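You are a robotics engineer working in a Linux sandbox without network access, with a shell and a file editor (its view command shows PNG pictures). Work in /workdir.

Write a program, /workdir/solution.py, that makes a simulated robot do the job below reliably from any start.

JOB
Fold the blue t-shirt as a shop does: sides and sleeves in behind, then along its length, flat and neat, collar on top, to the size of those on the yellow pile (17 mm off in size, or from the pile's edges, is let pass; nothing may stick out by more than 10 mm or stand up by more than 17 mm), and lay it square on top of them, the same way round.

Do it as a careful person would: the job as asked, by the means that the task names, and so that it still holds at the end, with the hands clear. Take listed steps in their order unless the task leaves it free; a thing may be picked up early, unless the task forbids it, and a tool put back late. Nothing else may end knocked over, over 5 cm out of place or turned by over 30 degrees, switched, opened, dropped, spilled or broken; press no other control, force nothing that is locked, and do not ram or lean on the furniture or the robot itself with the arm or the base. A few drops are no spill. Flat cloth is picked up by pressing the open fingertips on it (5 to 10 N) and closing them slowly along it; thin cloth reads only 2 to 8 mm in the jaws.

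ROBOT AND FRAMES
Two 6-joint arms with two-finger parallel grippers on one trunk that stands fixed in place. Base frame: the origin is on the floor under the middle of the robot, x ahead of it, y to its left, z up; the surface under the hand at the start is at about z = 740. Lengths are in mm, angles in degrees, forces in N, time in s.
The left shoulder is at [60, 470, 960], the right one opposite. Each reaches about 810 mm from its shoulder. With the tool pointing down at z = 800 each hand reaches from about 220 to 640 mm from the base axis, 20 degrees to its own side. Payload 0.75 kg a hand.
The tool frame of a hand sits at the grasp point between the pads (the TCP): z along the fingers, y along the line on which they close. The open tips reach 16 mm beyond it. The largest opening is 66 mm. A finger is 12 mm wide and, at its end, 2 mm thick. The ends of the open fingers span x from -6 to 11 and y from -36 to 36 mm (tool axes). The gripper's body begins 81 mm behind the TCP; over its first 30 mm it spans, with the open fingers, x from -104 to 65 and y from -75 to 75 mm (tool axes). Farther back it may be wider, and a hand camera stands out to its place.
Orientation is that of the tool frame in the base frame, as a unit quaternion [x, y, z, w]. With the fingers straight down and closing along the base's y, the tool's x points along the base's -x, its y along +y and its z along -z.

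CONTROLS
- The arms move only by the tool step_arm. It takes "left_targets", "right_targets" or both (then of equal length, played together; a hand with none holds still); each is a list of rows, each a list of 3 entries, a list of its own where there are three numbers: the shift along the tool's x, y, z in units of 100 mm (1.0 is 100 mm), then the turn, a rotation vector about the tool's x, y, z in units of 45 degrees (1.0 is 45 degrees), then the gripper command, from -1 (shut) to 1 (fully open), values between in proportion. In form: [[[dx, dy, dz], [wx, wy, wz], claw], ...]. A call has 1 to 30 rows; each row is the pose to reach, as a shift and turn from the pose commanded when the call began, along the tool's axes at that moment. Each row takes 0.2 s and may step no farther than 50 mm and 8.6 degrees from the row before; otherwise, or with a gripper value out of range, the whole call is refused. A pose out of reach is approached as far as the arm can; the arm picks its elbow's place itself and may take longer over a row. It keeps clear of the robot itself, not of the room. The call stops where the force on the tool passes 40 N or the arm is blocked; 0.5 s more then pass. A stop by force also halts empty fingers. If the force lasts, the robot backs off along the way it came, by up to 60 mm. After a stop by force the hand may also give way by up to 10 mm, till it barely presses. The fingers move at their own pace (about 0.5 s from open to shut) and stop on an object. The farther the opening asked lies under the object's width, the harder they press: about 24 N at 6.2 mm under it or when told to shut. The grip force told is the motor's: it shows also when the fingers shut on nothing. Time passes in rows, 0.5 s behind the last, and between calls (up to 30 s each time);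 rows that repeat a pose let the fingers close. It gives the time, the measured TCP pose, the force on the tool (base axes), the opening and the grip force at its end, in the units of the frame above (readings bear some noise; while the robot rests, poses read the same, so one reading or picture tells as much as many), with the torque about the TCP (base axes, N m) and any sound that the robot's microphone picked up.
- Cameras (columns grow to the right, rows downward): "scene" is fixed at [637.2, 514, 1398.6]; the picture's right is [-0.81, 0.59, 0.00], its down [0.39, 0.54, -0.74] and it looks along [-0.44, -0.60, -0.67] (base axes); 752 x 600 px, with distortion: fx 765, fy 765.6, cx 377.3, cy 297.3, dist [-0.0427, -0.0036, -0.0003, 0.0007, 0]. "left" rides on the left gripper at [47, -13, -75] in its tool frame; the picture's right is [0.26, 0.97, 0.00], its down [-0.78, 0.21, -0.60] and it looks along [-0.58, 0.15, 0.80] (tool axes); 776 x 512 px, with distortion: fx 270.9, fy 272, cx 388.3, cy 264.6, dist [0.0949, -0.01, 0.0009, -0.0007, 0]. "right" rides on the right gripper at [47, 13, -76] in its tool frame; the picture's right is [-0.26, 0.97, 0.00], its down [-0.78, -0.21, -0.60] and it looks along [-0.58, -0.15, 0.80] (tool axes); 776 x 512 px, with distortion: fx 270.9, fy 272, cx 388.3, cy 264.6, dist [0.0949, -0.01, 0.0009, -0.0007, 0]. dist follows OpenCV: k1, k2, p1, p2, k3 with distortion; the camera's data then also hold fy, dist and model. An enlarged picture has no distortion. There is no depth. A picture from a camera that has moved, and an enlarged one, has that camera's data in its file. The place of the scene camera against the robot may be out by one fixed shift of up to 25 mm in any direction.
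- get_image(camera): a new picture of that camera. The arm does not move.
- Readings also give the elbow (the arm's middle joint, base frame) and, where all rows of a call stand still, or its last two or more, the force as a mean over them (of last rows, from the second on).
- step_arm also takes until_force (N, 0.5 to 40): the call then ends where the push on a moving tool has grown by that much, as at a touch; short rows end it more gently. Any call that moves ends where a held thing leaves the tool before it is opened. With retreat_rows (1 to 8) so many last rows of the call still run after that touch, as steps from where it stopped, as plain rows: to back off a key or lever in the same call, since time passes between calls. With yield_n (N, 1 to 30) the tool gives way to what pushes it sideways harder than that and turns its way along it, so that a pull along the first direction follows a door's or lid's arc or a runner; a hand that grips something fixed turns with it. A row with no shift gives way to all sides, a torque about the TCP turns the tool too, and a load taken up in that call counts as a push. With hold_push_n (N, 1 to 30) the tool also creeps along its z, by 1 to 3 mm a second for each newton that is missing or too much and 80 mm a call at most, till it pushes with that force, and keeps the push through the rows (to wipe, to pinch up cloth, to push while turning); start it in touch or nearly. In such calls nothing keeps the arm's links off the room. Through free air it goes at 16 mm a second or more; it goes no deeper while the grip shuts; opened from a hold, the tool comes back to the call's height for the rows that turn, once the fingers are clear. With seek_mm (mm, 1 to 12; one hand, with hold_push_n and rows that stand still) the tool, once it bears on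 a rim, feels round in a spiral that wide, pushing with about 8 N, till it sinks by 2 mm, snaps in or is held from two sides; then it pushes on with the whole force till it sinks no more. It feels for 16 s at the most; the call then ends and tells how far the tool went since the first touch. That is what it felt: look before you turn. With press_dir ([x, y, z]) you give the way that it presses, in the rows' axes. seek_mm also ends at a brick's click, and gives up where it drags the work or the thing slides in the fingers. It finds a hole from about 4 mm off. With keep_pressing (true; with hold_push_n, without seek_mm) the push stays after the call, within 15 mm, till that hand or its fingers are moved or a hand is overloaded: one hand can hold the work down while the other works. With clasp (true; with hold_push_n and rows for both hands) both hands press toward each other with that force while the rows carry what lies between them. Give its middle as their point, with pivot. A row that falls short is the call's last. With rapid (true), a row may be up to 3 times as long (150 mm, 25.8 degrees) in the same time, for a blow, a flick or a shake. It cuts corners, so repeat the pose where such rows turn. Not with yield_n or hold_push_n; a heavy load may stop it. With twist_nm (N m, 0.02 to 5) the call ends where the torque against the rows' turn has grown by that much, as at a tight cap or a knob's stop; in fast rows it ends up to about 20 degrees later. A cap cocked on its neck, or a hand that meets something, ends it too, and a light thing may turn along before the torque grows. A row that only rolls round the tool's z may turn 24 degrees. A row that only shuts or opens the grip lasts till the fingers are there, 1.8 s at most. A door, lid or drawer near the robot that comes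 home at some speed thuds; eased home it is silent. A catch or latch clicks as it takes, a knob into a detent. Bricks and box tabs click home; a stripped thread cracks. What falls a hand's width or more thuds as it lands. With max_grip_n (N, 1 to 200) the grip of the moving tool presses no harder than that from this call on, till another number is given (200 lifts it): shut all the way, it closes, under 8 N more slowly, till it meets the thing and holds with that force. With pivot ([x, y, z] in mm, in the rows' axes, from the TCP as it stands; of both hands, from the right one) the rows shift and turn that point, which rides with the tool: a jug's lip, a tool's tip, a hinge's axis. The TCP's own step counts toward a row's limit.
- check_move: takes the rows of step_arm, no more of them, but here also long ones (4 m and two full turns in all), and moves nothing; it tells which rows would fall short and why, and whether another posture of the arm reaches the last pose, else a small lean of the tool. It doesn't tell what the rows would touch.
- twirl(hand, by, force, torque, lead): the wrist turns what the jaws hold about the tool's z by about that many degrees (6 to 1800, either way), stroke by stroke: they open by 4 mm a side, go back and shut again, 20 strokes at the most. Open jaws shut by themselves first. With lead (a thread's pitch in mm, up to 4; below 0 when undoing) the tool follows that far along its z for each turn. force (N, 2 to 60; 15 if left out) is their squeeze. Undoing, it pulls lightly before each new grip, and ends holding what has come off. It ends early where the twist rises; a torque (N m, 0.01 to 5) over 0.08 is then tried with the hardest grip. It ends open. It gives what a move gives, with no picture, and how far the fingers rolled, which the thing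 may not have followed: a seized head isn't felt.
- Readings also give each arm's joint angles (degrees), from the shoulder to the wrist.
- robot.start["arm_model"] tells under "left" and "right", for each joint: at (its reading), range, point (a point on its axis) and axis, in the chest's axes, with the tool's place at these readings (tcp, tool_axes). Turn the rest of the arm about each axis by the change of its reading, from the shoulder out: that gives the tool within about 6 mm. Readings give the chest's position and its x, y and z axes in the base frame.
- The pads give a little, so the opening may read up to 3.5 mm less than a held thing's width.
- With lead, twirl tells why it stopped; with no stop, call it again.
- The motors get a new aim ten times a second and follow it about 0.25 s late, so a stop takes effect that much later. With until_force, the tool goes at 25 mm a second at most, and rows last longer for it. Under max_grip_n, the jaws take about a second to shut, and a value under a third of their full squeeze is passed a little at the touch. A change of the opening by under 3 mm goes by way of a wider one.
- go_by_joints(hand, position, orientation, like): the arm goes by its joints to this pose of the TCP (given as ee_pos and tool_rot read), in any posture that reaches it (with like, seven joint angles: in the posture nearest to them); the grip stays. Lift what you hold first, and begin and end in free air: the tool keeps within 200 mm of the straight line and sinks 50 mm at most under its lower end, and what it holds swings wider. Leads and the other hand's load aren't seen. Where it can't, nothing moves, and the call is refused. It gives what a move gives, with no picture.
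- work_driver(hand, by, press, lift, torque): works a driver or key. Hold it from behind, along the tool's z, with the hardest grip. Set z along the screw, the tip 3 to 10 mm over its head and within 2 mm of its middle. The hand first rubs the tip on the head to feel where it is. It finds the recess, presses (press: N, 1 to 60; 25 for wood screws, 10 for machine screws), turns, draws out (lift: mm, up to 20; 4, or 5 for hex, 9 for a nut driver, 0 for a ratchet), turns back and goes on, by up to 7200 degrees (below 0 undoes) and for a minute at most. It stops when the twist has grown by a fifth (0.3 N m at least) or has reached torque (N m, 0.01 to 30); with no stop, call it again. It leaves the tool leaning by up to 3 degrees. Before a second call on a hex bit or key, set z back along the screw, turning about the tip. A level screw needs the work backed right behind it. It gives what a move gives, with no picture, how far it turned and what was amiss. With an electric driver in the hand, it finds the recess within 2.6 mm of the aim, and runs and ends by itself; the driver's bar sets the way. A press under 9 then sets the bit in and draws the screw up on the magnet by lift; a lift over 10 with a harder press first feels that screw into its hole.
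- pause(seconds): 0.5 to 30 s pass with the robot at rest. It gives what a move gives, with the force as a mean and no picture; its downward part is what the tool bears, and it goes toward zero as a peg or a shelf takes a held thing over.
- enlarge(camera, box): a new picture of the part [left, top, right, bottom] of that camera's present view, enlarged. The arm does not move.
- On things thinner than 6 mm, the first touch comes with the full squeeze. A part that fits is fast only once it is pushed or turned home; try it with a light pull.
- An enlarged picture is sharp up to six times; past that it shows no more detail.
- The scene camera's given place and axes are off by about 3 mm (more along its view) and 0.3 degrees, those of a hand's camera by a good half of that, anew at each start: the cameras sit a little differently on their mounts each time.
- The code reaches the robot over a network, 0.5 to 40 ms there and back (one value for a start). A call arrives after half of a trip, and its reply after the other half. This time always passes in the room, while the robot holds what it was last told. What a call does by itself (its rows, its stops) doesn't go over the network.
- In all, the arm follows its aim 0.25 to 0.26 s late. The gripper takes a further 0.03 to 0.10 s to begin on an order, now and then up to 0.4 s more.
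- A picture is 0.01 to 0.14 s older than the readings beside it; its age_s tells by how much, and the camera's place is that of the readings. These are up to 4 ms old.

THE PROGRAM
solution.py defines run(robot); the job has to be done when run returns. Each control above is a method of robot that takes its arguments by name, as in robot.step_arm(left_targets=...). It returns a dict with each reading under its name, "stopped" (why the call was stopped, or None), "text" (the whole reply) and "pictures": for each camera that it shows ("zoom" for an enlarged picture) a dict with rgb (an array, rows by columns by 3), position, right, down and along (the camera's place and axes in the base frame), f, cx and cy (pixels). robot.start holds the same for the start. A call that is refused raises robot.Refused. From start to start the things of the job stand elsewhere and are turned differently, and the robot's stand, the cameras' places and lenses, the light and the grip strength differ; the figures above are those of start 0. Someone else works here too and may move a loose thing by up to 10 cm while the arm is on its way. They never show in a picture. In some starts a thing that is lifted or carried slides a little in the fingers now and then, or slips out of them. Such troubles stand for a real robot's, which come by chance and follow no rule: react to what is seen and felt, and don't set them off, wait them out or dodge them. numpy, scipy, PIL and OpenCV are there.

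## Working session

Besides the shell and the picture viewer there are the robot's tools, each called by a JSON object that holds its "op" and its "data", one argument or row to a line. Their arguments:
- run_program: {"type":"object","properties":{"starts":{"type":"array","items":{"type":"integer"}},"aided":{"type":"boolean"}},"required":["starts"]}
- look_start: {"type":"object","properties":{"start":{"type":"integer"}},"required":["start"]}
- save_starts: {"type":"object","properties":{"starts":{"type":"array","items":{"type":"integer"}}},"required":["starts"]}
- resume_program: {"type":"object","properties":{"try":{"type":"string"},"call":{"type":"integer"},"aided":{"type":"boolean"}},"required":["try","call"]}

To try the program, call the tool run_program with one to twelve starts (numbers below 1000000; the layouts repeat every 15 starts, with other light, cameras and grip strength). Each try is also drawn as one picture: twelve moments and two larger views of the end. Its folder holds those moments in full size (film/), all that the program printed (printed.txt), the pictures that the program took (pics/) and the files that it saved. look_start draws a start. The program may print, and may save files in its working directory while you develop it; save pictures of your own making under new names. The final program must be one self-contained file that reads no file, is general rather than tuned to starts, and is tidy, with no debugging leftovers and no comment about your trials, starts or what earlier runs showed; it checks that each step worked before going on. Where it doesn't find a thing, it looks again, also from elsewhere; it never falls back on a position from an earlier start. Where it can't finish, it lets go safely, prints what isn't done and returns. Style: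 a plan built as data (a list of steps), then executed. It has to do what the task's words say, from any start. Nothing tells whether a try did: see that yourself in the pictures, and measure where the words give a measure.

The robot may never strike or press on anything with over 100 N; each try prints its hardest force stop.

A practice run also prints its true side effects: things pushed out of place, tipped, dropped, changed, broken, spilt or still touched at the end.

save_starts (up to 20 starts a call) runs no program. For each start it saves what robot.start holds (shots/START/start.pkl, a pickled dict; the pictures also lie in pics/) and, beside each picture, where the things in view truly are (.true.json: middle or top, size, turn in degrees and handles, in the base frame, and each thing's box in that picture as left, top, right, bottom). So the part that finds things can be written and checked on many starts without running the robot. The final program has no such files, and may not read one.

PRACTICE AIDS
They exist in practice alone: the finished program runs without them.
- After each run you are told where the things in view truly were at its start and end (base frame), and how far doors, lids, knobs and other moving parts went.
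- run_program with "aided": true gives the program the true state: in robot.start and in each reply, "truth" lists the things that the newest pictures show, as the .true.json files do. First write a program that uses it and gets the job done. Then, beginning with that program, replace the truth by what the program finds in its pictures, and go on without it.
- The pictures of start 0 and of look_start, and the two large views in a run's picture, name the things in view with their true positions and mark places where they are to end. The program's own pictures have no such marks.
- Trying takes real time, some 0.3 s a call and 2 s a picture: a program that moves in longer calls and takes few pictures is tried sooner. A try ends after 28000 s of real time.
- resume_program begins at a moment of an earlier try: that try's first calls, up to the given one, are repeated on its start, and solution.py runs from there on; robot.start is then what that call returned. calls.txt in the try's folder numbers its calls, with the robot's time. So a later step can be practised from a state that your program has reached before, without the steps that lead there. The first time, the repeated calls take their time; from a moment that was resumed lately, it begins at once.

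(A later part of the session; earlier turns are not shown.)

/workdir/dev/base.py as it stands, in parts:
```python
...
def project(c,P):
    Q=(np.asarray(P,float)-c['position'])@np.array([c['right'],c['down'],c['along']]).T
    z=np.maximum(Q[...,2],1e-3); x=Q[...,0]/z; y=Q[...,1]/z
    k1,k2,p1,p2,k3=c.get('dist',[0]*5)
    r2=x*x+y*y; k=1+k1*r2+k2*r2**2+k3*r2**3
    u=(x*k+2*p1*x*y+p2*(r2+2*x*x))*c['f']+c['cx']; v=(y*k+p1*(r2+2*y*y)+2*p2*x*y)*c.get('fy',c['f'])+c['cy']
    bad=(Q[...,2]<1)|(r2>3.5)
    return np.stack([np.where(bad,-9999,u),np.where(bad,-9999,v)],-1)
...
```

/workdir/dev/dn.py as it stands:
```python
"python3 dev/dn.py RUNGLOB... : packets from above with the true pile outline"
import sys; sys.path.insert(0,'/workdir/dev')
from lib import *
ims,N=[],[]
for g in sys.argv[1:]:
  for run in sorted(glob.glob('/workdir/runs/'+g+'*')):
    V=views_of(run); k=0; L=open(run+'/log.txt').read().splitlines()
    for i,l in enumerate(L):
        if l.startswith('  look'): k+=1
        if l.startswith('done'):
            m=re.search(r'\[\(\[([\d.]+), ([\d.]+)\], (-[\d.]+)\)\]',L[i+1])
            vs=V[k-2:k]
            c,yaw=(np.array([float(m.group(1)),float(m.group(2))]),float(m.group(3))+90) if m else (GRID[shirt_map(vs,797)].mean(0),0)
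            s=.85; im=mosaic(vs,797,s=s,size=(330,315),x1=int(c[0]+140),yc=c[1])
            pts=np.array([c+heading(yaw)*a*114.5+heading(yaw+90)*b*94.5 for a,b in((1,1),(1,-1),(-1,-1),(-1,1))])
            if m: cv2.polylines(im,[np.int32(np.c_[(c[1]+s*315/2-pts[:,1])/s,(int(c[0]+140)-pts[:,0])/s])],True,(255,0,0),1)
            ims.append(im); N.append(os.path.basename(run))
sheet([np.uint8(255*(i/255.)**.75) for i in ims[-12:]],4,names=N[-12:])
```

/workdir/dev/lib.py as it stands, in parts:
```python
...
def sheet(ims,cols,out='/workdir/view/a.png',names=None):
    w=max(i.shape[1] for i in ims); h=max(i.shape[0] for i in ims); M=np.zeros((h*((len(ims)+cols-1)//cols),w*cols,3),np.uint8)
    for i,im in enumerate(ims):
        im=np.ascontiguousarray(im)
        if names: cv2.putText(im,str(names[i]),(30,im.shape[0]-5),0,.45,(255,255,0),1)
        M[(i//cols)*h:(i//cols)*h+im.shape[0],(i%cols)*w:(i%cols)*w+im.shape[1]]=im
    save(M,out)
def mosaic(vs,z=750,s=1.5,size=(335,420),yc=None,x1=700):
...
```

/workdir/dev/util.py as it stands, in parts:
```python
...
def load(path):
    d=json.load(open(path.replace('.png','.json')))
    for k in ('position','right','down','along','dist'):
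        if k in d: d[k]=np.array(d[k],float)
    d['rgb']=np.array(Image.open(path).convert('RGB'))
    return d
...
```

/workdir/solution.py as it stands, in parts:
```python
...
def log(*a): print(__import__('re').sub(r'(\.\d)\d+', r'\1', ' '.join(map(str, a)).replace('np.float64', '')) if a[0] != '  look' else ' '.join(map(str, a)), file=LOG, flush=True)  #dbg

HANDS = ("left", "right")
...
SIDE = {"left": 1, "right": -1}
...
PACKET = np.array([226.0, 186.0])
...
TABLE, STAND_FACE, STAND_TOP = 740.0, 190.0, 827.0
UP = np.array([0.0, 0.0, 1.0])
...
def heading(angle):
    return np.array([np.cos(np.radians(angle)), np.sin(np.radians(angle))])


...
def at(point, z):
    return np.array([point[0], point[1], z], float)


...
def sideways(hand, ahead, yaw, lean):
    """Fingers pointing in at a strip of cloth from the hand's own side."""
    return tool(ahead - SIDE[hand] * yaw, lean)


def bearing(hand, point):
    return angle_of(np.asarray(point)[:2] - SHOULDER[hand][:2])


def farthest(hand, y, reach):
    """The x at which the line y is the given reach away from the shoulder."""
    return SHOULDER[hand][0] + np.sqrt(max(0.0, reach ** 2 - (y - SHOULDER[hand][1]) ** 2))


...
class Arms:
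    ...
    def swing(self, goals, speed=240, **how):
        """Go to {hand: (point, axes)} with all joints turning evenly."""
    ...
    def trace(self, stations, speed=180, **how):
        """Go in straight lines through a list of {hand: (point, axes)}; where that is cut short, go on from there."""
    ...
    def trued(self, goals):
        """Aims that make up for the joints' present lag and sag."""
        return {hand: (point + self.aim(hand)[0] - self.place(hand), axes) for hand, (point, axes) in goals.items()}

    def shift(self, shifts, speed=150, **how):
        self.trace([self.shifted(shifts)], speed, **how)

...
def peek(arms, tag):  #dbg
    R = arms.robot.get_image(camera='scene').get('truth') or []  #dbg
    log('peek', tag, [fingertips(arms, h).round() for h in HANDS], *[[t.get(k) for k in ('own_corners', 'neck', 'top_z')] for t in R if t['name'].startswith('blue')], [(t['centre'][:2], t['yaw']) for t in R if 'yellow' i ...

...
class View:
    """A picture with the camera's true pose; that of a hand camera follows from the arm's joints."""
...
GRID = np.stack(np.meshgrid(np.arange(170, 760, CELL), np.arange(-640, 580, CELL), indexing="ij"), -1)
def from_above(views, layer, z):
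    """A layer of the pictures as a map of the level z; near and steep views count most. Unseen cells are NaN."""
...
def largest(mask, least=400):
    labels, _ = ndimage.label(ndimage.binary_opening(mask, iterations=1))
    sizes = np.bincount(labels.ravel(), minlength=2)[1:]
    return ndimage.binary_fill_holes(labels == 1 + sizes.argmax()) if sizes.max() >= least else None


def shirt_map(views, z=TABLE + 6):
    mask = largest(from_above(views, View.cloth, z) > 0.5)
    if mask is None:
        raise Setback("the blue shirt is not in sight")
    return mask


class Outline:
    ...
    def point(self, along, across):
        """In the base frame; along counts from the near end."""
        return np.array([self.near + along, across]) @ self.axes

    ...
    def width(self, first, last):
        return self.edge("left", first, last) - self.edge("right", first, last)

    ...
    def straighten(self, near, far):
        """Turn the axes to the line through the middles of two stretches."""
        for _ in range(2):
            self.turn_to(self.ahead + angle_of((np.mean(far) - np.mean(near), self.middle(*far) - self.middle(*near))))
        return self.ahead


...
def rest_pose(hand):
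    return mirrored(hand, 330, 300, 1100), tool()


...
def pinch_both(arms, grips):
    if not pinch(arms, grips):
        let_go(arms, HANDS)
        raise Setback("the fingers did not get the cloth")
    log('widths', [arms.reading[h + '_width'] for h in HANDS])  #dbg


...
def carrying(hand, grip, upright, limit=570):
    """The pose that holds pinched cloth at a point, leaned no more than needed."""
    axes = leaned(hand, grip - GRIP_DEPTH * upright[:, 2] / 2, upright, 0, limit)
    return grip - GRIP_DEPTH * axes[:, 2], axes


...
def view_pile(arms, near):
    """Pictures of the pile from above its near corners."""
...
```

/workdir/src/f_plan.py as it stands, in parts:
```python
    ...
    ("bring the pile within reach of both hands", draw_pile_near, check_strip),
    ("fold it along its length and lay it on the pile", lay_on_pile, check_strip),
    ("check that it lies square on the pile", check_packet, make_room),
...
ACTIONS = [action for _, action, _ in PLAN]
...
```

```bash
cd /workdir; python3 dev/dn.py 105_start58 106_start63 106_start65 106_start73 107_start75 107_start81 107_start88 113; for r in 105_start58 106_start63 106_start65 106_start73 107_start75 107_start81 107_start88; do grep -E "^peek done" runs/$r/log.txt | sed 's/\[array[^]]*\]), array[^]]*\])\]//' | head -1; done
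```

```text
peek done  [[[484.0, 183.0, 783.0], [474.0, 120.0, 785.0], [456.0, 67.0, 787.0], [465.0, 192.0, 794.0]], [512.0, 160.0, 782.0], 824.0] [([397.0, 160.0], -92.0)]
peek done  [[[484.0, 218.0, 784.0], [475.0, 117.0, 790.0], [460.0, 168.0, 789.0], [452.0, 217.0, 803.0]], [504.0, 189.0, 783.0], 819.0] [([403.0, 190.0], -91.0)]
peek done  [[[491.0, 230.0, 791.0], [466.0, 57.0, 768.0], [442.0, 141.0, 790.0], [440.0, 162.0, 787.0]], [506.0, 180.0, 788.0], 821.0] [([393.0, 180.0], -91.0)]
peek done  [[[468.0, 221.0, 789.0], [458.0, 117.0, 796.0], [405.0, 167.0, 799.0], [443.0, 225.0, 801.0]], [491.0, 184.0, 783.0], 823.0] [([385.0, 201.0], -93.0)]
peek done  [[[477.0, 278.0, 789.0], [470.0, 135.0, 792.0], [425.0, 212.0, 787.0], [434.0, 206.0, 797.0]], [487.0, 191.0, 783.0], 814.0] [([384.0, 204.0], -91.0)]
peek done  [[[485.0, 295.0, 786.0], [490.0, 122.0, 784.0], [438.0, 163.0, 792.0], [451.0, 230.0, 795.0]], [505.0, 203.0, 786.0], 823.0] [([390.0, 197.0], -90.0)]
peek done  [[[453.0, 224.0, 793.0], [463.0, 106.0, 786.0], [432.0, 188.0, 788.0], [446.0, 217.0, 797.0]], [500.0, 187.0, 783.0], 824.0] [([387.0, 188.0], -91.0)]
```

View /workdir/view/a.png

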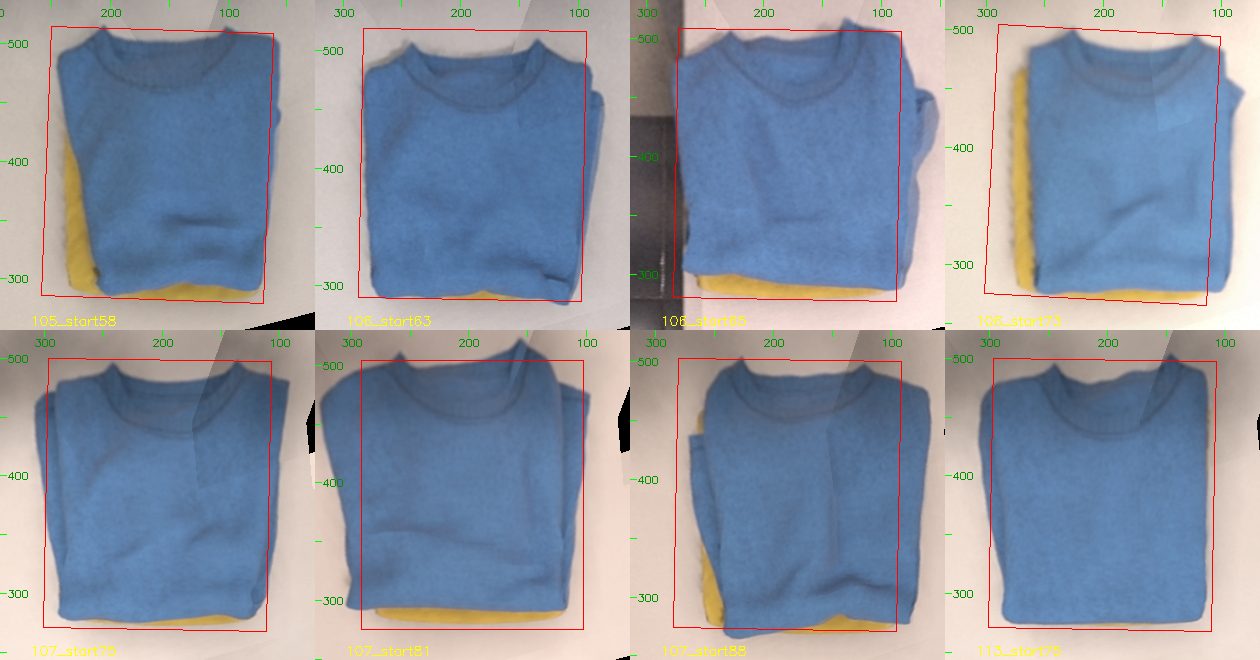

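```bash
cd /workdir; cat > dev/e1.py <<'E'
def lay_on_pile(job):
    arms, pile, strip = job.arms, job.pile, job.shirt
    strip.straighten((40, 80), (300, 360))
    along = strip.size[0] - 225
    seen = GRID[shirt_map(view_pile(arms, strip.point(along, strip.middle(40, 360))), TABLE + 10)] @ strip.axes.T
    across = seen[np.abs(seen[:, 0] - strip.near - along) < 40, 1]
    peek(arms, 'bare')
    line, half = across.mean(), strip.width(along - 20, along + 20) / 2 - INSET
    pinch_both(arms, {hand: (at(strip.point(along, line + SIDE[hand] * half), TABLE),
                             sideways(hand, strip.ahead, 80, lean), OPENING) for hand, lean in zip(HANDS, (24, 32))})
    V = dict(VARS[0])
    def station(middle, ahead, height):
        middle = np.minimum(middle, (farthest("right", middle[1] - half, 788), np.inf))
        spots = {hand: at(middle + SIDE[hand] * (half + V['s']) * heading(ahead + 90), TABLE + height) for hand in HANDS}
        yaws = {hand: max(70, SIDE[hand] * (ahead - bearing(hand, spots[hand]))) for hand in HANDS}
        return {hand: carrying(hand, spots[hand], sideways(hand, ahead, yaws[hand], lean + V['d']), 590) for hand, lean in zip(HANDS, (24, 32))}
    def over(beyond, height):
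        return arms.trued(station(far_edge + beyond * pile.axes[0], pile.ahead, height))
    start, far_edge = strip.point(along, line), pile.centre + PACKET[0] / 2 * pile.axes[0]
    on = max(110, far_edge[0] + 62 - start[0])
    arms.trace([station(start + part * on * strip.axes[0], strip.ahead, height)
                for part, height in ((0.2, 65), (0.6, 140), (0.95, 205), (1, 250))], 100)
    peek(arms, 'lifted')
    halfway = np.array([far_edge[0] + 55, (start[1] + far_edge[1]) / 2])
    arms.trace([arms.trued(station(halfway, pile.ahead, 250)), over(34, 250)], 100, rest=4)
    for i, v in enumerate(VARS):
        V.update(v)
        if i: arms.trace([over(-140, 150), over(-60, 245), over(10, 280), over(34, 250)], 200, rest=2)
        peek(arms, 'hang%d' % i)
        path = dict(std=[(18, 200), (-20, 172), (-60, 155), (-120, 122), (-160, 95)], low=[(40, 200), (25, 140), (-10, 100), (-70, 88), (-160, 78)],
                    top=[(5, 250), (-25, 222), (-70, 185), (-125, 135), (-163, 97)])[V['p']]
        arms.trace([over(*p) for p in path + [(-185, 72), (-196, 62)]], V.get('v', 110))
        peek(arms, 'laid%d' % i); log('var', V, [arms.reading[h + '_width'] for h in HANDS])
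    arms.shift({hand: UP for hand in HANDS}, jaws=15, ease=False)
    arms.shift({hand: at(-34 * pile.axes[0], 0) for hand in HANDS}, 40, jaws=40, ease=False)
    arms.shift({hand: at(-10 * pile.axes[0], 85) for hand in HANDS})
    job.topped = True
    arms.swing({'right': rest_pose('right')})
ACTIONS[16] = lay_on_pile
STOP_AT = ['put_pile_back']
def FORCE(job): return None
E
python3 dev/resume.py 107_start75 230 - dev/e1.py "INSET,OPENING=32,60" "VARS=[dict(d=8,s=2,p='std'),dict(d=24),dict(d=8,p='low'),dict(d=24),dict(d=38,p='std'),dict(d=8)]"; python3 -c "
import ast;ast.parse(open('/workdir/solution.py').read())"; grep -n "lay_on_pile, check" solution.py | head -2; python3 - <<'E'
import re
s=open('/workdir/src/f_plan.py').read(); print([m for m in re.findall(r'", (\w+), \w+\),',s)].index('lay_on_pile'))
E
```

```text
resume 107_start75 call ['227', '228', '229'] lay_on_pile
1344:    ("fold it along its length and lay it on the pile", lay_on_pile, check_strip),
16
```

{"op": "resume_program", "data": {
  "try": "107_start75",
  "call": 229,
  "aided": true
}}

```text
start 75: the program ran to its end; ended at 434 s after 50 calls; force stops 0; side effects: tee pile was pushed out of place; picture: runs/115_start75/film.png
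truly, at the start (base frame, mm): blue t-shirt middle [482.0, 110.0, 768.0], its own corners (two of the hem, then the upper outer ends) [[515.0, 40.0, 742.0], [440.0, 100.0, 741.0], [560.0, 149.0, 741.0], [531.0, 112.0, 776.0]], the middle of its top edge [524.0, 123.0, 769.0], 22% lying open; folded yellow t-shirt middle [415.0, 335.0, 771.0], turned -86.0 degrees; folded yellow t-shirt middle [428.0, 342.0, 750.0], turned -89.0 degrees
truly, at the end (base frame, mm): blue t-shirt middle [379.0, 202.0, 794.0], its own corners (two of the hem, then the upper outer ends) [[486.0, 282.0, 792.0], [481.0, 135.0, 788.0], [445.0, 220.0, 793.0], [436.0, 179.0, 793.0]], the middle of its top edge [483.0, 190.0, 784.0], 29% lying open; folded yellow t-shirt middle [384.0, 204.0, 771.0], turned -91.0 degrees; folded yellow t-shirt middle [394.0, 204.0, 750.0], turned -93.0 degrees; brown carton left bottom flap middle [305.0, -405.0, 749.0], turned to 0.0 degrees (shut 90.0, open 0.0); brown carton left wall middle [395.0, -405.0, 749.0], turned to 2.0 degrees (shut 90.0, open 0.0); brown carton front bottom flap middle [301.0, -440.0, 742.0], turned to 0.0 degrees (shut 90.0, open 0.0); brown carton middle [395.0, -440.0, 742.0], turned -90.0 degrees; brown carton left top flap middle [485.0, -405.0, 749.0], turned to 0.0 degrees (shut 90.0, open 0.0); brown carton front top flap middle [489.0, -440.0, 742.0], turned to 0.0 degrees (shut 90.0, open 0.0); red tape gun middle [589.0, -256.0, 769.0], turned 10.0 degrees
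truly, parts that move: brown carton left bottom flap turns from 90 (shut) to 0 (open) degrees: 0 at the start, 0 to 0 on the way, 0 at the end; brown carton left wall turns from 90 (shut) to 0 (open) degrees: 2 at the start, 2 to 2 on the way, 2 at the end; brown carton front bottom flap turns from 90 (shut) to 0 (open) degrees: 0 at the start, 0 to 0 on the way, 0 at the end; brown carton left top flap turns from 90 (shut) to 0 (open) degrees: 0 at the start, 0 to 0 on the way, 0 at the end; brown carton front top flap turns from 90 (shut) to 0 (open) degrees: 0 at the start, 0 to 0 on the way, 0 at the end
```

```bash
cd /workdir; cat src/c_vision.py; cat src/b_arms.py
```

```text
# ---------------------------------------------------------------- seeing

class View:
    """A picture with the camera's true pose; that of a hand camera follows from the arm's joints."""

    def __init__(self, picture, hand=None, joints=None, zero=None):
        self.hand, self.joints, self.rgb = hand, joints, picture["rgb"]
        self.lens = np.array([[picture["f"], 0, picture["cx"]], [0, picture["fy"], picture["cy"]], [0, 0, 1]])
        self.dist = np.array(picture["dist"], float)
        self.position = np.array(picture["position"], float)
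        self.axes = np.column_stack([picture["right"], picture["down"], picture["along"]])
        if hand:
            point, axes = forward(hand, joints)
            self.mount = axes.T @ (self.position - point), axes.T @ self.axes
            self.locate(zero)
        self.red, self.green, self.blue = np.log(cv2.GaussianBlur(np.float32(self.rgb), (0, 0), 1) + 6).transpose(2, 0, 1)

    def locate(self, zero):
        point, axes = true_pose(self.hand, self.joints, zero)
        self.position, self.axes = point + axes @ self.mount[0], axes @ self.mount[1]

    def sight(self, pixels):
        """Pixels as (x, y, 1) in the camera's axes."""
        flat = cv2.undistortPointsIter(np.reshape(pixels, (-1, 1, 2)).astype(float), self.lens, self.dist,
                                       None, None, (3, 30, 1e-7)).reshape(-1, 2)
        return np.column_stack([flat, np.ones(len(flat))])

    def rays(self, pixels):
        rays = self.sight(pixels) @ self.axes.T
        return rays / np.linalg.norm(rays, axis=1, keepdims=True)

    def unhidden(self, x, y):
        """Whether the open fingers leave this line of sight free."""
        if not self.hand:
            return True
        x = x * SIDE[self.hand]
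        one = (y > -0.37 - 0.06 * x) & (x < -0.28) & (x < -0.396 - 0.58 * y)
        two = (x > 0.265 + 0.22 * y) & (y > -0.3375 + 0.45 * x)
        return ~(one | two)

    def project(self, points):
        """Columns and rows of points, and whether the picture shows them."""
        local = (points - self.position) @ self.axes
        depth = np.maximum(local[..., 2], 1e-3)
        x, y = np.clip(local[..., 0] / depth, -3, 3), np.clip(local[..., 1] / depth, -3, 3)
        k1, k2, p1, p2, _ = self.dist
        r2 = x * x + y * y
        gain = 1 + k1 * r2 + k2 * r2 * r2
        column = (x * gain + 2 * p1 * x * y + p2 * (r2 + 2 * x * x)) * self.lens[0, 0] + self.lens[0, 2]
        row = (y * gain + p1 * (r2 + 2 * y * y) + 2 * p2 * x * y) * self.lens[1, 1] + self.lens[1, 2]
        rows, columns = self.rgb.shape[:2]
        inside = (column > 1) & (column < columns - 2) & (row > 1) & (row < rows - 2) & (r2 < 3.5)
        return column, row, inside & self.unhidden(x, y)

    def sample(self, layer, points):
        column, row, shown = self.project(points)
        return ndimage.map_coordinates(np.float32(layer), [row, column], order=1), shown

    def cloth(self):
        return grown(self.blue - self.red > 0.55, self.blue - self.red > 0.25)

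    def yellow(self):
        return (np.minimum(self.red, self.green) - self.blue > 0.6) & (self.red - self.green < 0.45)

    def pile(self):
        return self.yellow() | self.cloth()

    def orange(self):
        return (self.red - self.blue > 0.6) & (self.red - self.green > 0.2)

    def straight_edges(self):
        """For each straight edge of the room, the normal of its plane through the camera, scaled by its length."""
        grey = np.log(cv2.GaussianBlur(np.float32(self.rgb).mean(2), (0, 0), 1) / 12 + 1) * 80
        finder = cv2.createLineSegmentDetector(cv2.LSD_REFINE_STD, 0.8, 0.6, 1.0)
        found = finder.detect(np.uint8(np.clip(grey, 0, 255)))[0]
        if found is None:
            return np.zeros((0, 3))
        ends = found.reshape(-1, 2, 2)
        first, last = self.sight(ends[:, 0]), self.sight(ends[:, 1])
        keep = (np.linalg.norm(ends[:, 0] - ends[:, 1], axis=1) > 25) & self.unhidden(*((first + last) / 2).T[:2])
        first, last = (p / np.linalg.norm(p, axis=1, keepdims=True) for p in (first, last))
        return np.cross(first, last)[keep]


def grown(seed, within, least=30):
    labels, count = ndimage.label(within)
    good = np.bincount(labels[seed & within], minlength=count + 1) > least
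    return good[labels]


def joint_zeros(views):
    """The joints' zero errors that make the room's edges level, upright and square to the robot."""
    edges = [view.straight_edges() for view in views]
    size = np.linalg.norm(np.vstack(edges), axis=1)

    def slants(zero):
        normals, levers = [], []
        for view, found in zip(views, edges):
            view.locate(zero)
            normals.append(found @ view.axes.T)
            levers.append(np.cross(joint_axes(view.joints + zero)[None], normals[-1][:, None]))
        return np.vstack(normals) / size[:, None], np.radians(np.vstack(levers)) / size[:, None, None]

    normals, levers = slants(np.zeros(6))
    wrists = np.array(list(itertools.product(np.arange(-9, 9.1, 1.5), repeat=3)))
    slant = np.abs(normals + np.einsum("gj,njk->gnk", wrists, levers[:, 3:])).min(2)
    zero = np.r_[0, 0, 0, wrists[(np.exp(-(slant / 0.02) ** 2) @ size).argmax()]]
    prior = np.diag(1 / np.array([0.5, 0.5, 0.5, 3, 3, 3]) ** 2)
    for _ in range(12):
        normals, levers = slants(zero)
        each, axis = np.arange(len(size)), np.abs(normals).argmin(1)
        slant, lever = normals[each, axis], levers[each, :, axis]
        weight = np.exp(-(slant / 0.015) ** 2) / (0.008 ** 2 + (0.002 / size) ** 2)
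        zero = zero - np.linalg.solve((lever.T * weight) @ lever + prior, (lever.T * weight) @ slant + prior @ zero)
    slants(zero)
    return zero


CELL = 2.0
GRID = np.stack(np.meshgrid(np.arange(170, 760, CELL), np.arange(-640, 580, CELL), indexing="ij"), -1)


def from_above(views, layer, z):
    """A layer of the pictures as a map of the level z; near and steep views count most. Unseen cells are NaN."""
    points = np.dstack([GRID, np.full(GRID.shape[:2], z)])
    total, weights = np.zeros(GRID.shape[:2]), np.zeros(GRID.shape[:2])
    for view in views:
        value, shown = view.sample(layer(view), points)
        distance = np.linalg.norm(points - view.position, axis=-1)
        weight = shown * ((view.position[2] - z) / distance) ** 8 / distance ** 2
        total, weights = total + weight * value, weights + weight
    return total / np.where(weights > 0, weights, np.nan)


def largest(mask, least=400):
    labels, _ = ndimage.label(ndimage.binary_opening(mask, iterations=1))
    sizes = np.bincount(labels.ravel(), minlength=2)[1:]
    return ndimage.binary_fill_holes(labels == 1 + sizes.argmax()) if sizes.max() >= least else None


def shirt_map(views, z=TABLE + 6):
    mask = largest(from_above(views, View.cloth, z) > 0.5)
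    if mask is None:
        raise Setback("the blue shirt is not in sight")
    return mask


class Outline:
    """A patch on the table in its own axes: along (away from the robot) and across (to the left)."""

    def __init__(self, mask, ahead=None):
        self.points = GRID[mask]
        self.turn_to(wrap(cv2.minAreaRect(np.float32(self.points))[2], 90) if ahead is None else ahead)

    def turn_to(self, ahead):
        self.ahead, self.axes = ahead, np.array([heading(ahead), heading(ahead + 90)])
        self.local = self.points @ self.axes.T
        low, high = self.local.min(0) - CELL / 2, self.local.max(0) + CELL / 2
        self.near, self.size, self.centre = low[0], high - low, (low + high) / 2 @ self.axes

    def point(self, along, across):
        """In the base frame; along counts from the near end."""
        return np.array([self.near + along, across]) @ self.axes

    def edges(self, first, last):
        """Rows of (along, left edge, right edge)."""
        rows = [(along, self.local[np.abs(self.local[:, 0] - self.near - along) < 2.5, 1])
                for along in np.arange(first, last + 1, 4.0)]
        rows = [(along, row.max(), row.min()) for along, row in rows if len(row)]
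        if not rows:
            raise Setback("the shirt is shorter than it should be")
        return np.array(rows)

    def edge(self, hand, first, last):
        return float(np.median(self.edges(first, last)[:, 1 + HANDS.index(hand)]))

    def middle(self, first, last):
        return (self.edge("left", first, last) + self.edge("right", first, last)) / 2

    def width(self, first, last):
        return self.edge("left", first, last) - self.edge("right", first, last)

    def bulge(self, hand):
        """How far one long edge sticks out beyond its general line."""
        rows = self.edges(6, self.size[0] - 20)
        along, edge = rows[:, 0], SIDE[hand] * rows[:, 1 + HANDS.index(hand)]
        line = stats.theilslopes(edge, along)
        return float((edge - line[0] * along).max() - np.median(edge - line[0] * along))

    def ends(self, across):
        """Where a lengthwise line enters and leaves the outline."""
        along = self.local[np.abs(self.local[:, 1] - across) < 3, 0] - self.near
        if not len(along):
            raise Setback("the shirt is narrower than it should be")
        return along.min(), along.max()

    def collar(self, near):
        """Across, the middle of the two points of the collar, between which the far end dips."""
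        across = np.arange(self.local[:, 1].min() + 4, self.local[:, 1].max() - 4, CELL)
        far = ndimage.gaussian_filter1d([float(self.ends(each)[1]) for each in across], 1.5)
        score = sum(weight * np.interp(across + side * offset, across, far)
                    for side in (-1, 1) for offset, weight in ((0, -0.25), (22, -0.25), (48, 1), (68, -0.5)))
        return across[np.where(np.abs(across - near) < 55, score, -np.inf).argmax()]

    def straighten(self, near, far):
        """Turn the axes to the line through the middles of two stretches."""
        for _ in range(2):
            self.turn_to(self.ahead + angle_of((np.mean(far) - np.mean(near), self.middle(*far) - self.middle(*near))))
        return self.ahead


def pile_outline(views, topped=False):
    """The yellow pile, with the blue shirt if that lies on top."""
    layer, height = (View.pile, 1.1) if topped else (View.yellow, 0.5)
    mask = from_above(views, layer, TABLE + height * PILE_HEIGHT) > 0.5
    mask = largest(ndimage.binary_closing(mask, iterations=3), 3000)
    return None if mask is None else Outline(mask)


def outermost(points, direction, depth=6):
    """The tip of an outline in a direction."""
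    reach = points @ direction
    middle = points[reach > reach.max() - depth].mean(0)
    return middle + (reach.max() - middle @ direction) * direction


def sharpest_tip(points, right):
    """The sharpest corner of a spread outline that is within reach, if there is one."""
    tips = [tip for tip in cv2.convexHull(np.float32(points))[:, 0]
            if length(tip - points.mean(0)) > 170 and 245 < tip[0] < 600 and max(right + 40, -380) < tip[1] < 70]
    return min(tips, key=lambda tip: (np.linalg.norm(points - tip, axis=1) < 60).sum(), default=None)


def right_bound(views, start):
    """The y at which the bare table ends, going right from start."""
    warmth = from_above(views, lambda view: view.red - view.blue, TABLE + 15)
    bright = from_above(views, lambda view: view.green, TABLE + 15)
    table = np.nanmedian(warmth[bright > np.nanpercentile(bright, 70)])
    things = ndimage.binary_opening(warmth > table + 0.33, iterations=2) & (GRID[..., 0] > 250) & (GRID[..., 0] < 610)
    ys = np.r_[GRID[0, 0, 1], GRID[0, things.sum(0) > 4, 1]]
    return ys[ys < start].max()


def table_edges(views, pile):
    """The x of the table's near edge and the y of its left edge: where the brightness steps most."""
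    bright = np.nan_to_num(from_above(views, lambda view: view.green, TABLE))
    xs, ys = GRID[:, 0, 0], GRID[0, :, 1]
    rise = np.median(ndimage.gaussian_filter1d(bright, 2, 0, order=1)[:, np.abs(ys + 50) < 250], axis=1)
    fall = np.median(ndimage.gaussian_filter1d(bright, 2, 1, order=1)[np.abs(xs - 450) < 190], axis=0)
    beyond = ys > min(pile.points[:, 1].max() + 6, ys[-2])
    return xs[rise[xs < 320].argmax()], ys[beyond][fall[beyond].argmin()]


def print_area(views, mask):
    """Square millimetres of the shirt that are not blue: its front bears a print by the hem."""
    inside = ndimage.binary_erosion(cv2.fillConvexPoly(np.zeros(mask.shape, np.uint8),
                                                       cv2.convexHull(cv2.findNonZero(np.uint8(mask))), 1), iterations=2)
    orange = from_above(views, View.orange, TABLE + 6) > 0.5
    return (inside & orange & ndimage.binary_dilation(mask, iterations=12)).sum() * CELL ** 2


def hanging_cloth(views, holder):
    """Points under the holding hand that are cloth in all the views."""
    across, down = np.arange(-130, 131, 4.0), np.arange(-600, -100, 4.0)
    points = holder + np.stack(np.meshgrid(across, across, down, indexing="ij"), -1).reshape(-1, 3)
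    points = points[points[:, 2] > TABLE + 40]
    for view in views:
        value, shown = view.sample(view.cloth(), points)
        points = points[shown & (value > 0.5)]
    return points


def lowest(points, floor=TABLE):
    points = points[points[:, 2] >= floor]
    if len(points) < 30:
        raise Setback("no cloth is seen hanging from the hand")
    bottom = np.sort(points[:, 2])[3]
    return at(np.median(points[points[:, 2] < bottom + 13], axis=0), bottom)


# ---------------------------------------------------------------- motion

class Arms:
    """Both arms, moved in true poses: the joints' zero errors are taken out of aims and readings."""

    ROW_TIME, ROW_SHIFT, ROW_TURN = 0.2, 46.0, 7.5

    def __init__(self, robot):
        self.robot = robot
        self.reading = robot.start
        self.zero = {hand: np.zeros(6) for hand in HANDS}
        self.sent = {hand: self.read_pose(hand) for hand in HANDS}
        self.planned = {hand: self.read_joints(hand) for hand in HANDS}
        self.jaws = {hand: OPEN for hand in HANDS}
        self.adrift = set(HANDS)
        self.truth = None; self.t0 = time.time()  #dbg

    def read_joints(self, hand):
        return np.delete(self.reading[hand + "_joint angles"], 2) * MIRROR[hand]

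    def read_pose(self, hand):
        axes = Rotation.from_quat(self.reading[hand + "_tool_rot"]).as_matrix()
        return np.array(self.reading[hand + "_ee_pos"], float), axes

    def pose(self, hand):
        return true_pose(hand, self.read_joints(hand), self.zero[hand])

    def place(self, hand):
        return self.pose(hand)[0]

    def aim(self, hand):
        return forward(hand, self.planned[hand])

    def to_send(self, hand, q):
        """The pose that the robot must be told for these true joint angles."""
        return forward(hand, offset_joints(hand, q, -self.zero[hand]))

    def lift_force(self, hand):
        return self.reading[hand + "_ft_force"][2]

    def holds(self, hand, least=0.25):
        return self.jaws[hand] == SHUT and self.reading[hand + "_width"] > least

    def set_zero(self, hand, zero):
        self.planned[hand] = offset_joints(hand, self.planned[hand], zero - self.zero[hand])
        self.zero[hand] = zero

    def command(self, control, **arguments):
        try:
            self.reading = control(**arguments)
        except self.robot.Refused as refusal:
            raise Setback(f"the robot refused a move: {refusal}") from refusal

    def send_by_joints(self, hand, pose, like):
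        self.command(self.robot.go_by_joints, hand=hand, position=pose[0].tolist(),
                     orientation=Rotation.from_matrix(pose[1]).as_quat().tolist(),
                     like=np.insert(like * MIRROR[hand], 2, 0).tolist())

    def go_by_joints(self, hand, goal):
        q = easy_inverse(hand, *goal)
        self.send_by_joints(hand, self.to_send(hand, q), q - self.zero[hand])
        self.sent[hand], self.planned[hand] = self.to_send(hand, q), q
        if length(self.place(hand) - goal[0]) > 60:
            self.take_aim(hand)
            log('go_by_joints stopped', hand, self.reading['stopped'])  #dbg
            raise Setback("a move was stopped")

    def take_aim(self, hand):
        """Make the robot's commanded pose a known one: the place where the hand stands."""
        self.sent[hand] = self.read_pose(hand)
        q = inverse(hand, *self.sent[hand], self.read_joints(hand)[3])
        self.planned[hand] = offset_joints(hand, q, self.zero[hand])
        self.adrift.discard(hand)
        try:
            self.send_by_joints(hand, self.sent[hand], q)
        except Setback:
            pass
            log('take_aim refused', hand)  #dbg

    def play(self, tracks):
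        """Send rows of (true joint angles, opening) for one hand or both."""
        for first in range(0, len(next(iter(tracks.values()))), 30):
            chunk = {hand: track[first:first + 30] for hand, track in tracks.items()}
            targets = {}
            for hand, track in chunk.items():
                origin, frame = self.sent[hand]
                targets[hand + "_targets"] = rows = []
                for q, jaws in track:
                    point, axes = self.to_send(hand, q)
                    turn = Rotation.from_matrix(frame.T @ axes).as_rotvec(degrees=True)
                    rows.append([(frame.T @ (point - origin) / 100).tolist(), (turn / 45).tolist(),
                                 float(np.clip(2 * jaws / OPEN - 1, -1, 1))])
            self.command(self.robot.step_arm, **targets)
            for hand, track in chunk.items():
                self.planned[hand], self.jaws[hand] = track[-1]
                self.sent[hand] = self.to_send(hand, self.planned[hand])
                log('  t=%.1f r=%.0f #%d' % (self.reading['time'], time.time() - self.t0, self.robot._n), hand[0], self.aim(hand)[0].round(), 'err', self.place(hand) - self.aim(hand)[0], 'rot %.0f' % turn_between(self.pose(hand)[1], self.aim(hand)[1]), 'w', self.reading[hand + '_width'], 'F', self.reading[hand + '_ft_force'], 'q', track[-1][0].round())  #dbg
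            stopped = self.reading["stopped"]
            short = [float(mm) for mm in re.findall(r"short by ([\d.]+) mm", self.reading["text"])]
            if stopped or short: log('STOP', stopped, [l for l in self.reading['text'].splitlines() if 'row' in l])  #dbg
            behind = max(length(self.place(hand) - self.aim(hand)[0]) for hand in chunk)
            if stopped or short and (max(short) > 20 or behind > 45):
                for hand in chunk:
                    self.take_aim(hand)
                raise Setback("a move was stopped") if stopped else OutOfReach("a move fell short")
            if short:
                self.adrift.update(chunk)

    def follow(self, paths, speed, jaws=None, rest=0, ease=True):
        """Run along finely sampled joint paths together, at about the given speed."""
        costs = []
        for hand, path in paths.items():
            poses = [forward(hand, q) for q in path]
            costs.append([max(length(b[0] - a[0]) / min(self.ROW_SHIFT, speed * self.ROW_TIME),
                              turn_between(a[1], b[1]) / self.ROW_TURN, np.abs(v - u).max() / 16, 1e-4)
                          for a, b, u, v in zip(poses, poses[1:], path, path[1:])])
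        along = np.r_[0, np.cumsum(np.max(costs, axis=0))]
        ramp = 3.0 if ease and along[-1] > 2 else 1.0
        for count in itertools.count(1):
            pace = np.minimum(1, np.minimum(np.arange(1, count + 1), np.arange(count, 0, -1)) / ramp)
            if pace.sum() >= along[-1]:
                break
        marks = np.cumsum(pace) / pace.sum()
        tracks = {}
        for hand, path in paths.items():
            start = self.jaws[hand]
            end = start if jaws is None else jaws[hand] if isinstance(jaws, dict) else jaws
            track = [(np.array([np.interp(mark * along[-1], along, joint) for joint in np.transpose(path)]),
                      start + (end - start) * mark) for mark in marks]
            tracks[hand] = track[:-1] + [(track[-1][0], end)] * (1 + rest)
        self.play(tracks)

    def swing(self, goals, speed=240, **how):
        """Go to {hand: (point, axes)} with all joints turning evenly."""
        for hand, goal in goals.items():
            if hand in self.adrift:
                self.take_aim(hand)
            if abs(self.read_joints(hand)[3]) > 90 or abs(self.read_joints(hand)[3] - self.planned[hand][3]) > 60:
                self.go_by_joints(hand, goal)
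        for last_try in (False, True):
            try:
                return self.follow({hand: np.linspace(self.planned[hand], easy_inverse(hand, *goal), 40)
                                    for hand, goal in goals.items()}, speed, **how)
            except OutOfReach:
                if last_try:
                    raise
                for hand, goal in goals.items():
                    self.go_by_joints(hand, goal)

    def trace(self, stations, speed=180, **how):
        """Go in straight lines through a list of {hand: (point, axes)}; where that is cut short, go on from there."""
        for _ in range(2):
            try:
                return self.follow(self.lines(stations), speed, **how)
            except OutOfReach:
                away = [sum(length(point - self.place(hand)) for hand, (point, _) in each.items()) for each in stations]
                stations = stations[min(np.argmin(away) + 1, len(stations) - 1):]
        self.follow(self.lines(stations), speed, **how)

    def lines(self, stations):
        paths = {}
        for hand in stations[0]:
            stops, poses = [self.aim(hand)] + [station[hand] for station in stations], []
            for (p0, a0), (p1, a1) in zip(stops, stops[1:]):
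                parts = np.linspace(0, 1, 21)[1:]
                poses += zip(p0 + np.outer(parts, p1 - p0), Slerp([0, 1], Rotation.from_matrix([a0, a1]))(parts).as_matrix())
            paths[hand] = joint_path(hand, self.planned[hand], poses)
        return paths

    def shifted(self, shifts):
        return {hand: (self.aim(hand)[0] + shift, self.aim(hand)[1]) for hand, shift in shifts.items()}

    def trued(self, goals):
        """Aims that make up for the joints' present lag and sag."""
        return {hand: (point + self.aim(hand)[0] - self.place(hand), axes) for hand, (point, axes) in goals.items()}

    def shift(self, shifts, speed=150, **how):
        self.trace([self.shifted(shifts)], speed, **how)

    def look(self, hand):
        reply = self.robot.get_image(camera=hand)
        for t in reply.get('truth') or []:  #dbg
            if t['name'].startswith('blue'): self.truth = t; log('  truth', {k: t[k] for k in ('own_corners', 'neck', 'lies_open', 'top_z')})  #dbg
        log('  look', hand, self.robot._n, json.dumps([self.read_joints(hand).tolist(), self.zero[hand].round(2).tolist()]))  #dbg
        return View(reply["pictures"][hand], hand, self.read_joints(hand), self.zero[hand])

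def peek(arms, tag):  #dbg
    R = arms.robot.get_image(camera='scene').get('truth') or []  #dbg
    log('peek', tag, [fingertips(arms, h).round() for h in HANDS], *[[t.get(k) for k in ('own_corners', 'neck', 'top_z')] for t in R if t['name'].startswith('blue')], [(t['centre'][:2], t['yaw']) for t in R if 'yellow' in t['name'] and t['centre'][2] > 760])  #dbg
```

```bash
cd /workdir; grep -E "^(peek|var|done|widths|STOP|SETB)" runs/115_start75/log.txt | sed 's/array//g; s/\.0//g' | cut -c1-220; grep -E "^  t=" runs/115_start75/log.txt | sed -n '1p;$p' | cut -c1-60
cat > dev/sc.py <<'E'
"python3 dev/sc.py RUN tagprefix [z]: scene pictures of peeks, rectified"
import sys; sys.path.insert(0,'/workdir/dev')
from lib import *
ims,N=[],[]
z=float(sys.argv[3]) if len(sys.argv)>3 else 797
for run in sorted(glob.glob('/workdir/runs/'+sys.argv[1]+'*')):
    tags=[l for l in open(run+'/log.txt') if l.startswith('peek')]
    fs=sorted(glob.glob(run+'/pics/*_scene.png'))[-len(tags):]
    for l,f in zip(tags,fs):
        t=l.split()[1]
        if not re.match(sys.argv[2],t): continue
        v=View(load(f))
        if t.startswith('hang') or t.startswith('lifted'):
            c,r,_=v.project(np.array([[530,190 if t[0]=='h' else 0,870.]])); c,r=int(c[0]),int(r[0])
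            ims.append(cv2.resize(v.rgb[max(0,r-150):r+150,max(0,c-150):c+150],(315,315),interpolation=cv2.INTER_CUBIC))
        else:
            m=re.search(r'\[\(\[([\d.]+), ([\d.]+)\], (-[\d.]+)\)\]',l); c=np.array([float(m.group(1)),float(m.group(2))]) if m else np.array([395,190.])
            s=1.;im=mosaic([v],z,s=s,size=(315,315),x1=int(c[0]+150),yc=c[1])
            mk=largest(from_above([v],View.cloth,z)>.5); P=GRID[mk]
            print(t,[(int(P[abs(P[:,0]-x)<5,1].max()-c[1]),int(P[abs(P[:,0]-x)<5,1].min()-c[1])) for x in c[0]+np.array([-30,10,45,75]) if (abs(P[:,0]-x)<5).any()],'W',np.ptp(P[P[:,0]>c[0],1])+2,'far',P[:,0].max()-c[0])
            ims.append(im)
        N.append(run[-3:]+' '+t)
sheet([np.uint8(255*(i/255.)**.75) for i in ims[:16]],4,names=N)
E
python3 dev/sc.py 115 'bare|lifted|hang|laid|done'
```

```text
peek bare [([ 342.,   37., 1047.]), ([ 331., -299., 1077.])] [[[196, 38, 743], [204, -40, 741], [538, -23, 741], [541, 27, 753]], [625, 10, 742], 768] [([384, 204], -91)]
widths [6.2, 7.1]
peek lifted [([555.,  62., 972.]), ([558., -41., 969.])] [[[545, 83, 773], [545, -42, 783], [539, 18, 829], [570, 22, 847]], [586, 15, 774], 990] [([384, 204], -91)]
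peek hang0 [([537., 256., 984.]), ([540., 150., 984.])] [[[515, 275, 784], [553, 178, 806], [512, 221, 853], [549, 217, 855]], [573, 194, 795], 1007] [([384, 204], -91)]
peek laid0 [([305., 261., 816.]), ([313., 147., 802.])] [[[472, 305, 772], [468, 157, 791], [419, 224, 786], [430, 199, 792]], [490, 201, 783], 833] [([384, 204], -91)]
var {'d': 8, 's': 2, 'p': 'std'} [5.5, 6.9]
peek hang1 [([527., 254., 974.]), ([522., 160., 987.])] [[[520, 244, 773], [547, 198, 809], [498, 214, 852], [548, 201, 845]], [577, 179, 802], 1009] [([384, 204], -91)]
peek laid1 [([311., 259., 811.]), ([313., 146., 810.])] [[[482, 269, 784], [466, 162, 791], [423, 223, 787], [425, 178, 800]], [484, 200, 784], 830] [([384, 204], -91)]
var {'d': 24, 's': 2, 'p': 'std'} [5.5, 6.7]
peek hang2 [([527., 256., 976.]), ([526., 159., 979.])] [[[525, 282, 774], [548, 196, 795], [500, 231, 843], [551, 202, 842]], [586, 202, 794], 1001] [([384, 204], -91)]
STOP None ["right hand out of reach, approached as far as the arm can: row 9 (row 9: the arm can't take that pose from this posture; short by 3 mm and 3 degrees)"]
peek laid2 [([310., 259., 808.]), ([316., 143., 803.])] [[[463, 321, 801], [468, 166, 793], [430, 220, 792], [441, 179, 796]], [492, 198, 783], 824] [([384, 204], -91)]
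var {'d': 8, 's': 2, 'p': 'low'} [5.3, 6.9]
peek hang3 [([527., 252., 978.]), ([525., 160., 987.])] [[[542, 250, 777], [553, 185, 803], [501, 214, 843], [542, 200, 854]], [554, 201, 797], 1009] [([384, 204], -91)]
peek laid3 [([313., 260., 810.]), ([316., 145., 803.])] [[[486, 283, 789], [476, 155, 788], [439, 214, 793], [442, 178, 800]], [488, 195, 783], 828] [([384, 204], -91)]
var {'d': 24, 's': 2, 'p': 'low'} [5.3, 6.9]
peek hang4 [([524., 253., 978.]), ([521., 162., 991.])] [[[524, 217, 780], [527, 180, 802], [488, 214, 843], [524, 197, 850]], [534, 204, 797], 1012] [([384, 204], -91)]
peek laid4 [([314., 258., 810.]), ([313., 147., 812.])] [[[482, 247, 789], [471, 145, 790], [430, 227, 797], [435, 204, 808]], [483, 207, 784], 834] [([384, 204], -91)]
var {'d': 38, 's': 2, 'p': 'std'} [5.3, 6.7]
peek hang5 [([524., 256., 974.]), ([525., 158., 972.])] [[[526, 278, 771], [559, 180, 789], [501, 228, 830], [531, 207, 834]], [557, 208, 784], 996] [([384, 204], -91)]
peek laid5 [([311., 258., 811.]), ([319., 143., 802.])] [[[486, 284, 790], [485, 139, 787], [448, 223, 795], [444, 182, 796]], [492, 200, 783], 827] [([384, 204], -91)]
var {'d': 8, 's': 2, 'p': 'std'} [5.3, 6.7]
done [-1. -5.] [224. 220.] far,left,near,right [-9.  9. -1. 21.] widths [170, 178, 194, 206, 216]
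peek done [([ 311.,  242., 1056.]), ([ 330., -299., 1077.])] [[[486, 282, 792], [481, 135, 788], [445, 220, 793], [436, 179, 793]], [483, 190, 784], 817] [([384, 204], -91)]
  t=331.4 r=2 #3 l [ 341.  -60. 1080.] err [  2.2   2.8 -12.
  t=433.7 r=441 #49 l [ 311.  244. 1080.] err [ 0.5 -1.8 -7.
bare [(-76, -238), (-78, -238), (-76, -238), (-76, -236)] W 170.0 far 242.0
laid0 [(110, -88), (92, -94), (70, -96), (52, -96)] W 192.0 far 108.0
laid1 [(96, -92), (92, -96), (70, -96), (52, -94)] W 194.0 far 104.0
laid2 [(106, -92), (92, -94), (70, -96), (52, -94)] W 192.0 far 110.0
laid3 [(100, -90), (92, -94), (70, -96), (52, -98)] W 194.0 far 106.0
laid4 [(96, -86), (92, -88), (70, -90), (52, -90)] W 186.0 far 102.0
laid5 [(100, -98), (92, -106), (70, -106), (52, -106)] W 204.0 far 110.0
done [(102, -102), (92, -108), (70, -112), (52, -108)] W 208.0 far 96.0
```

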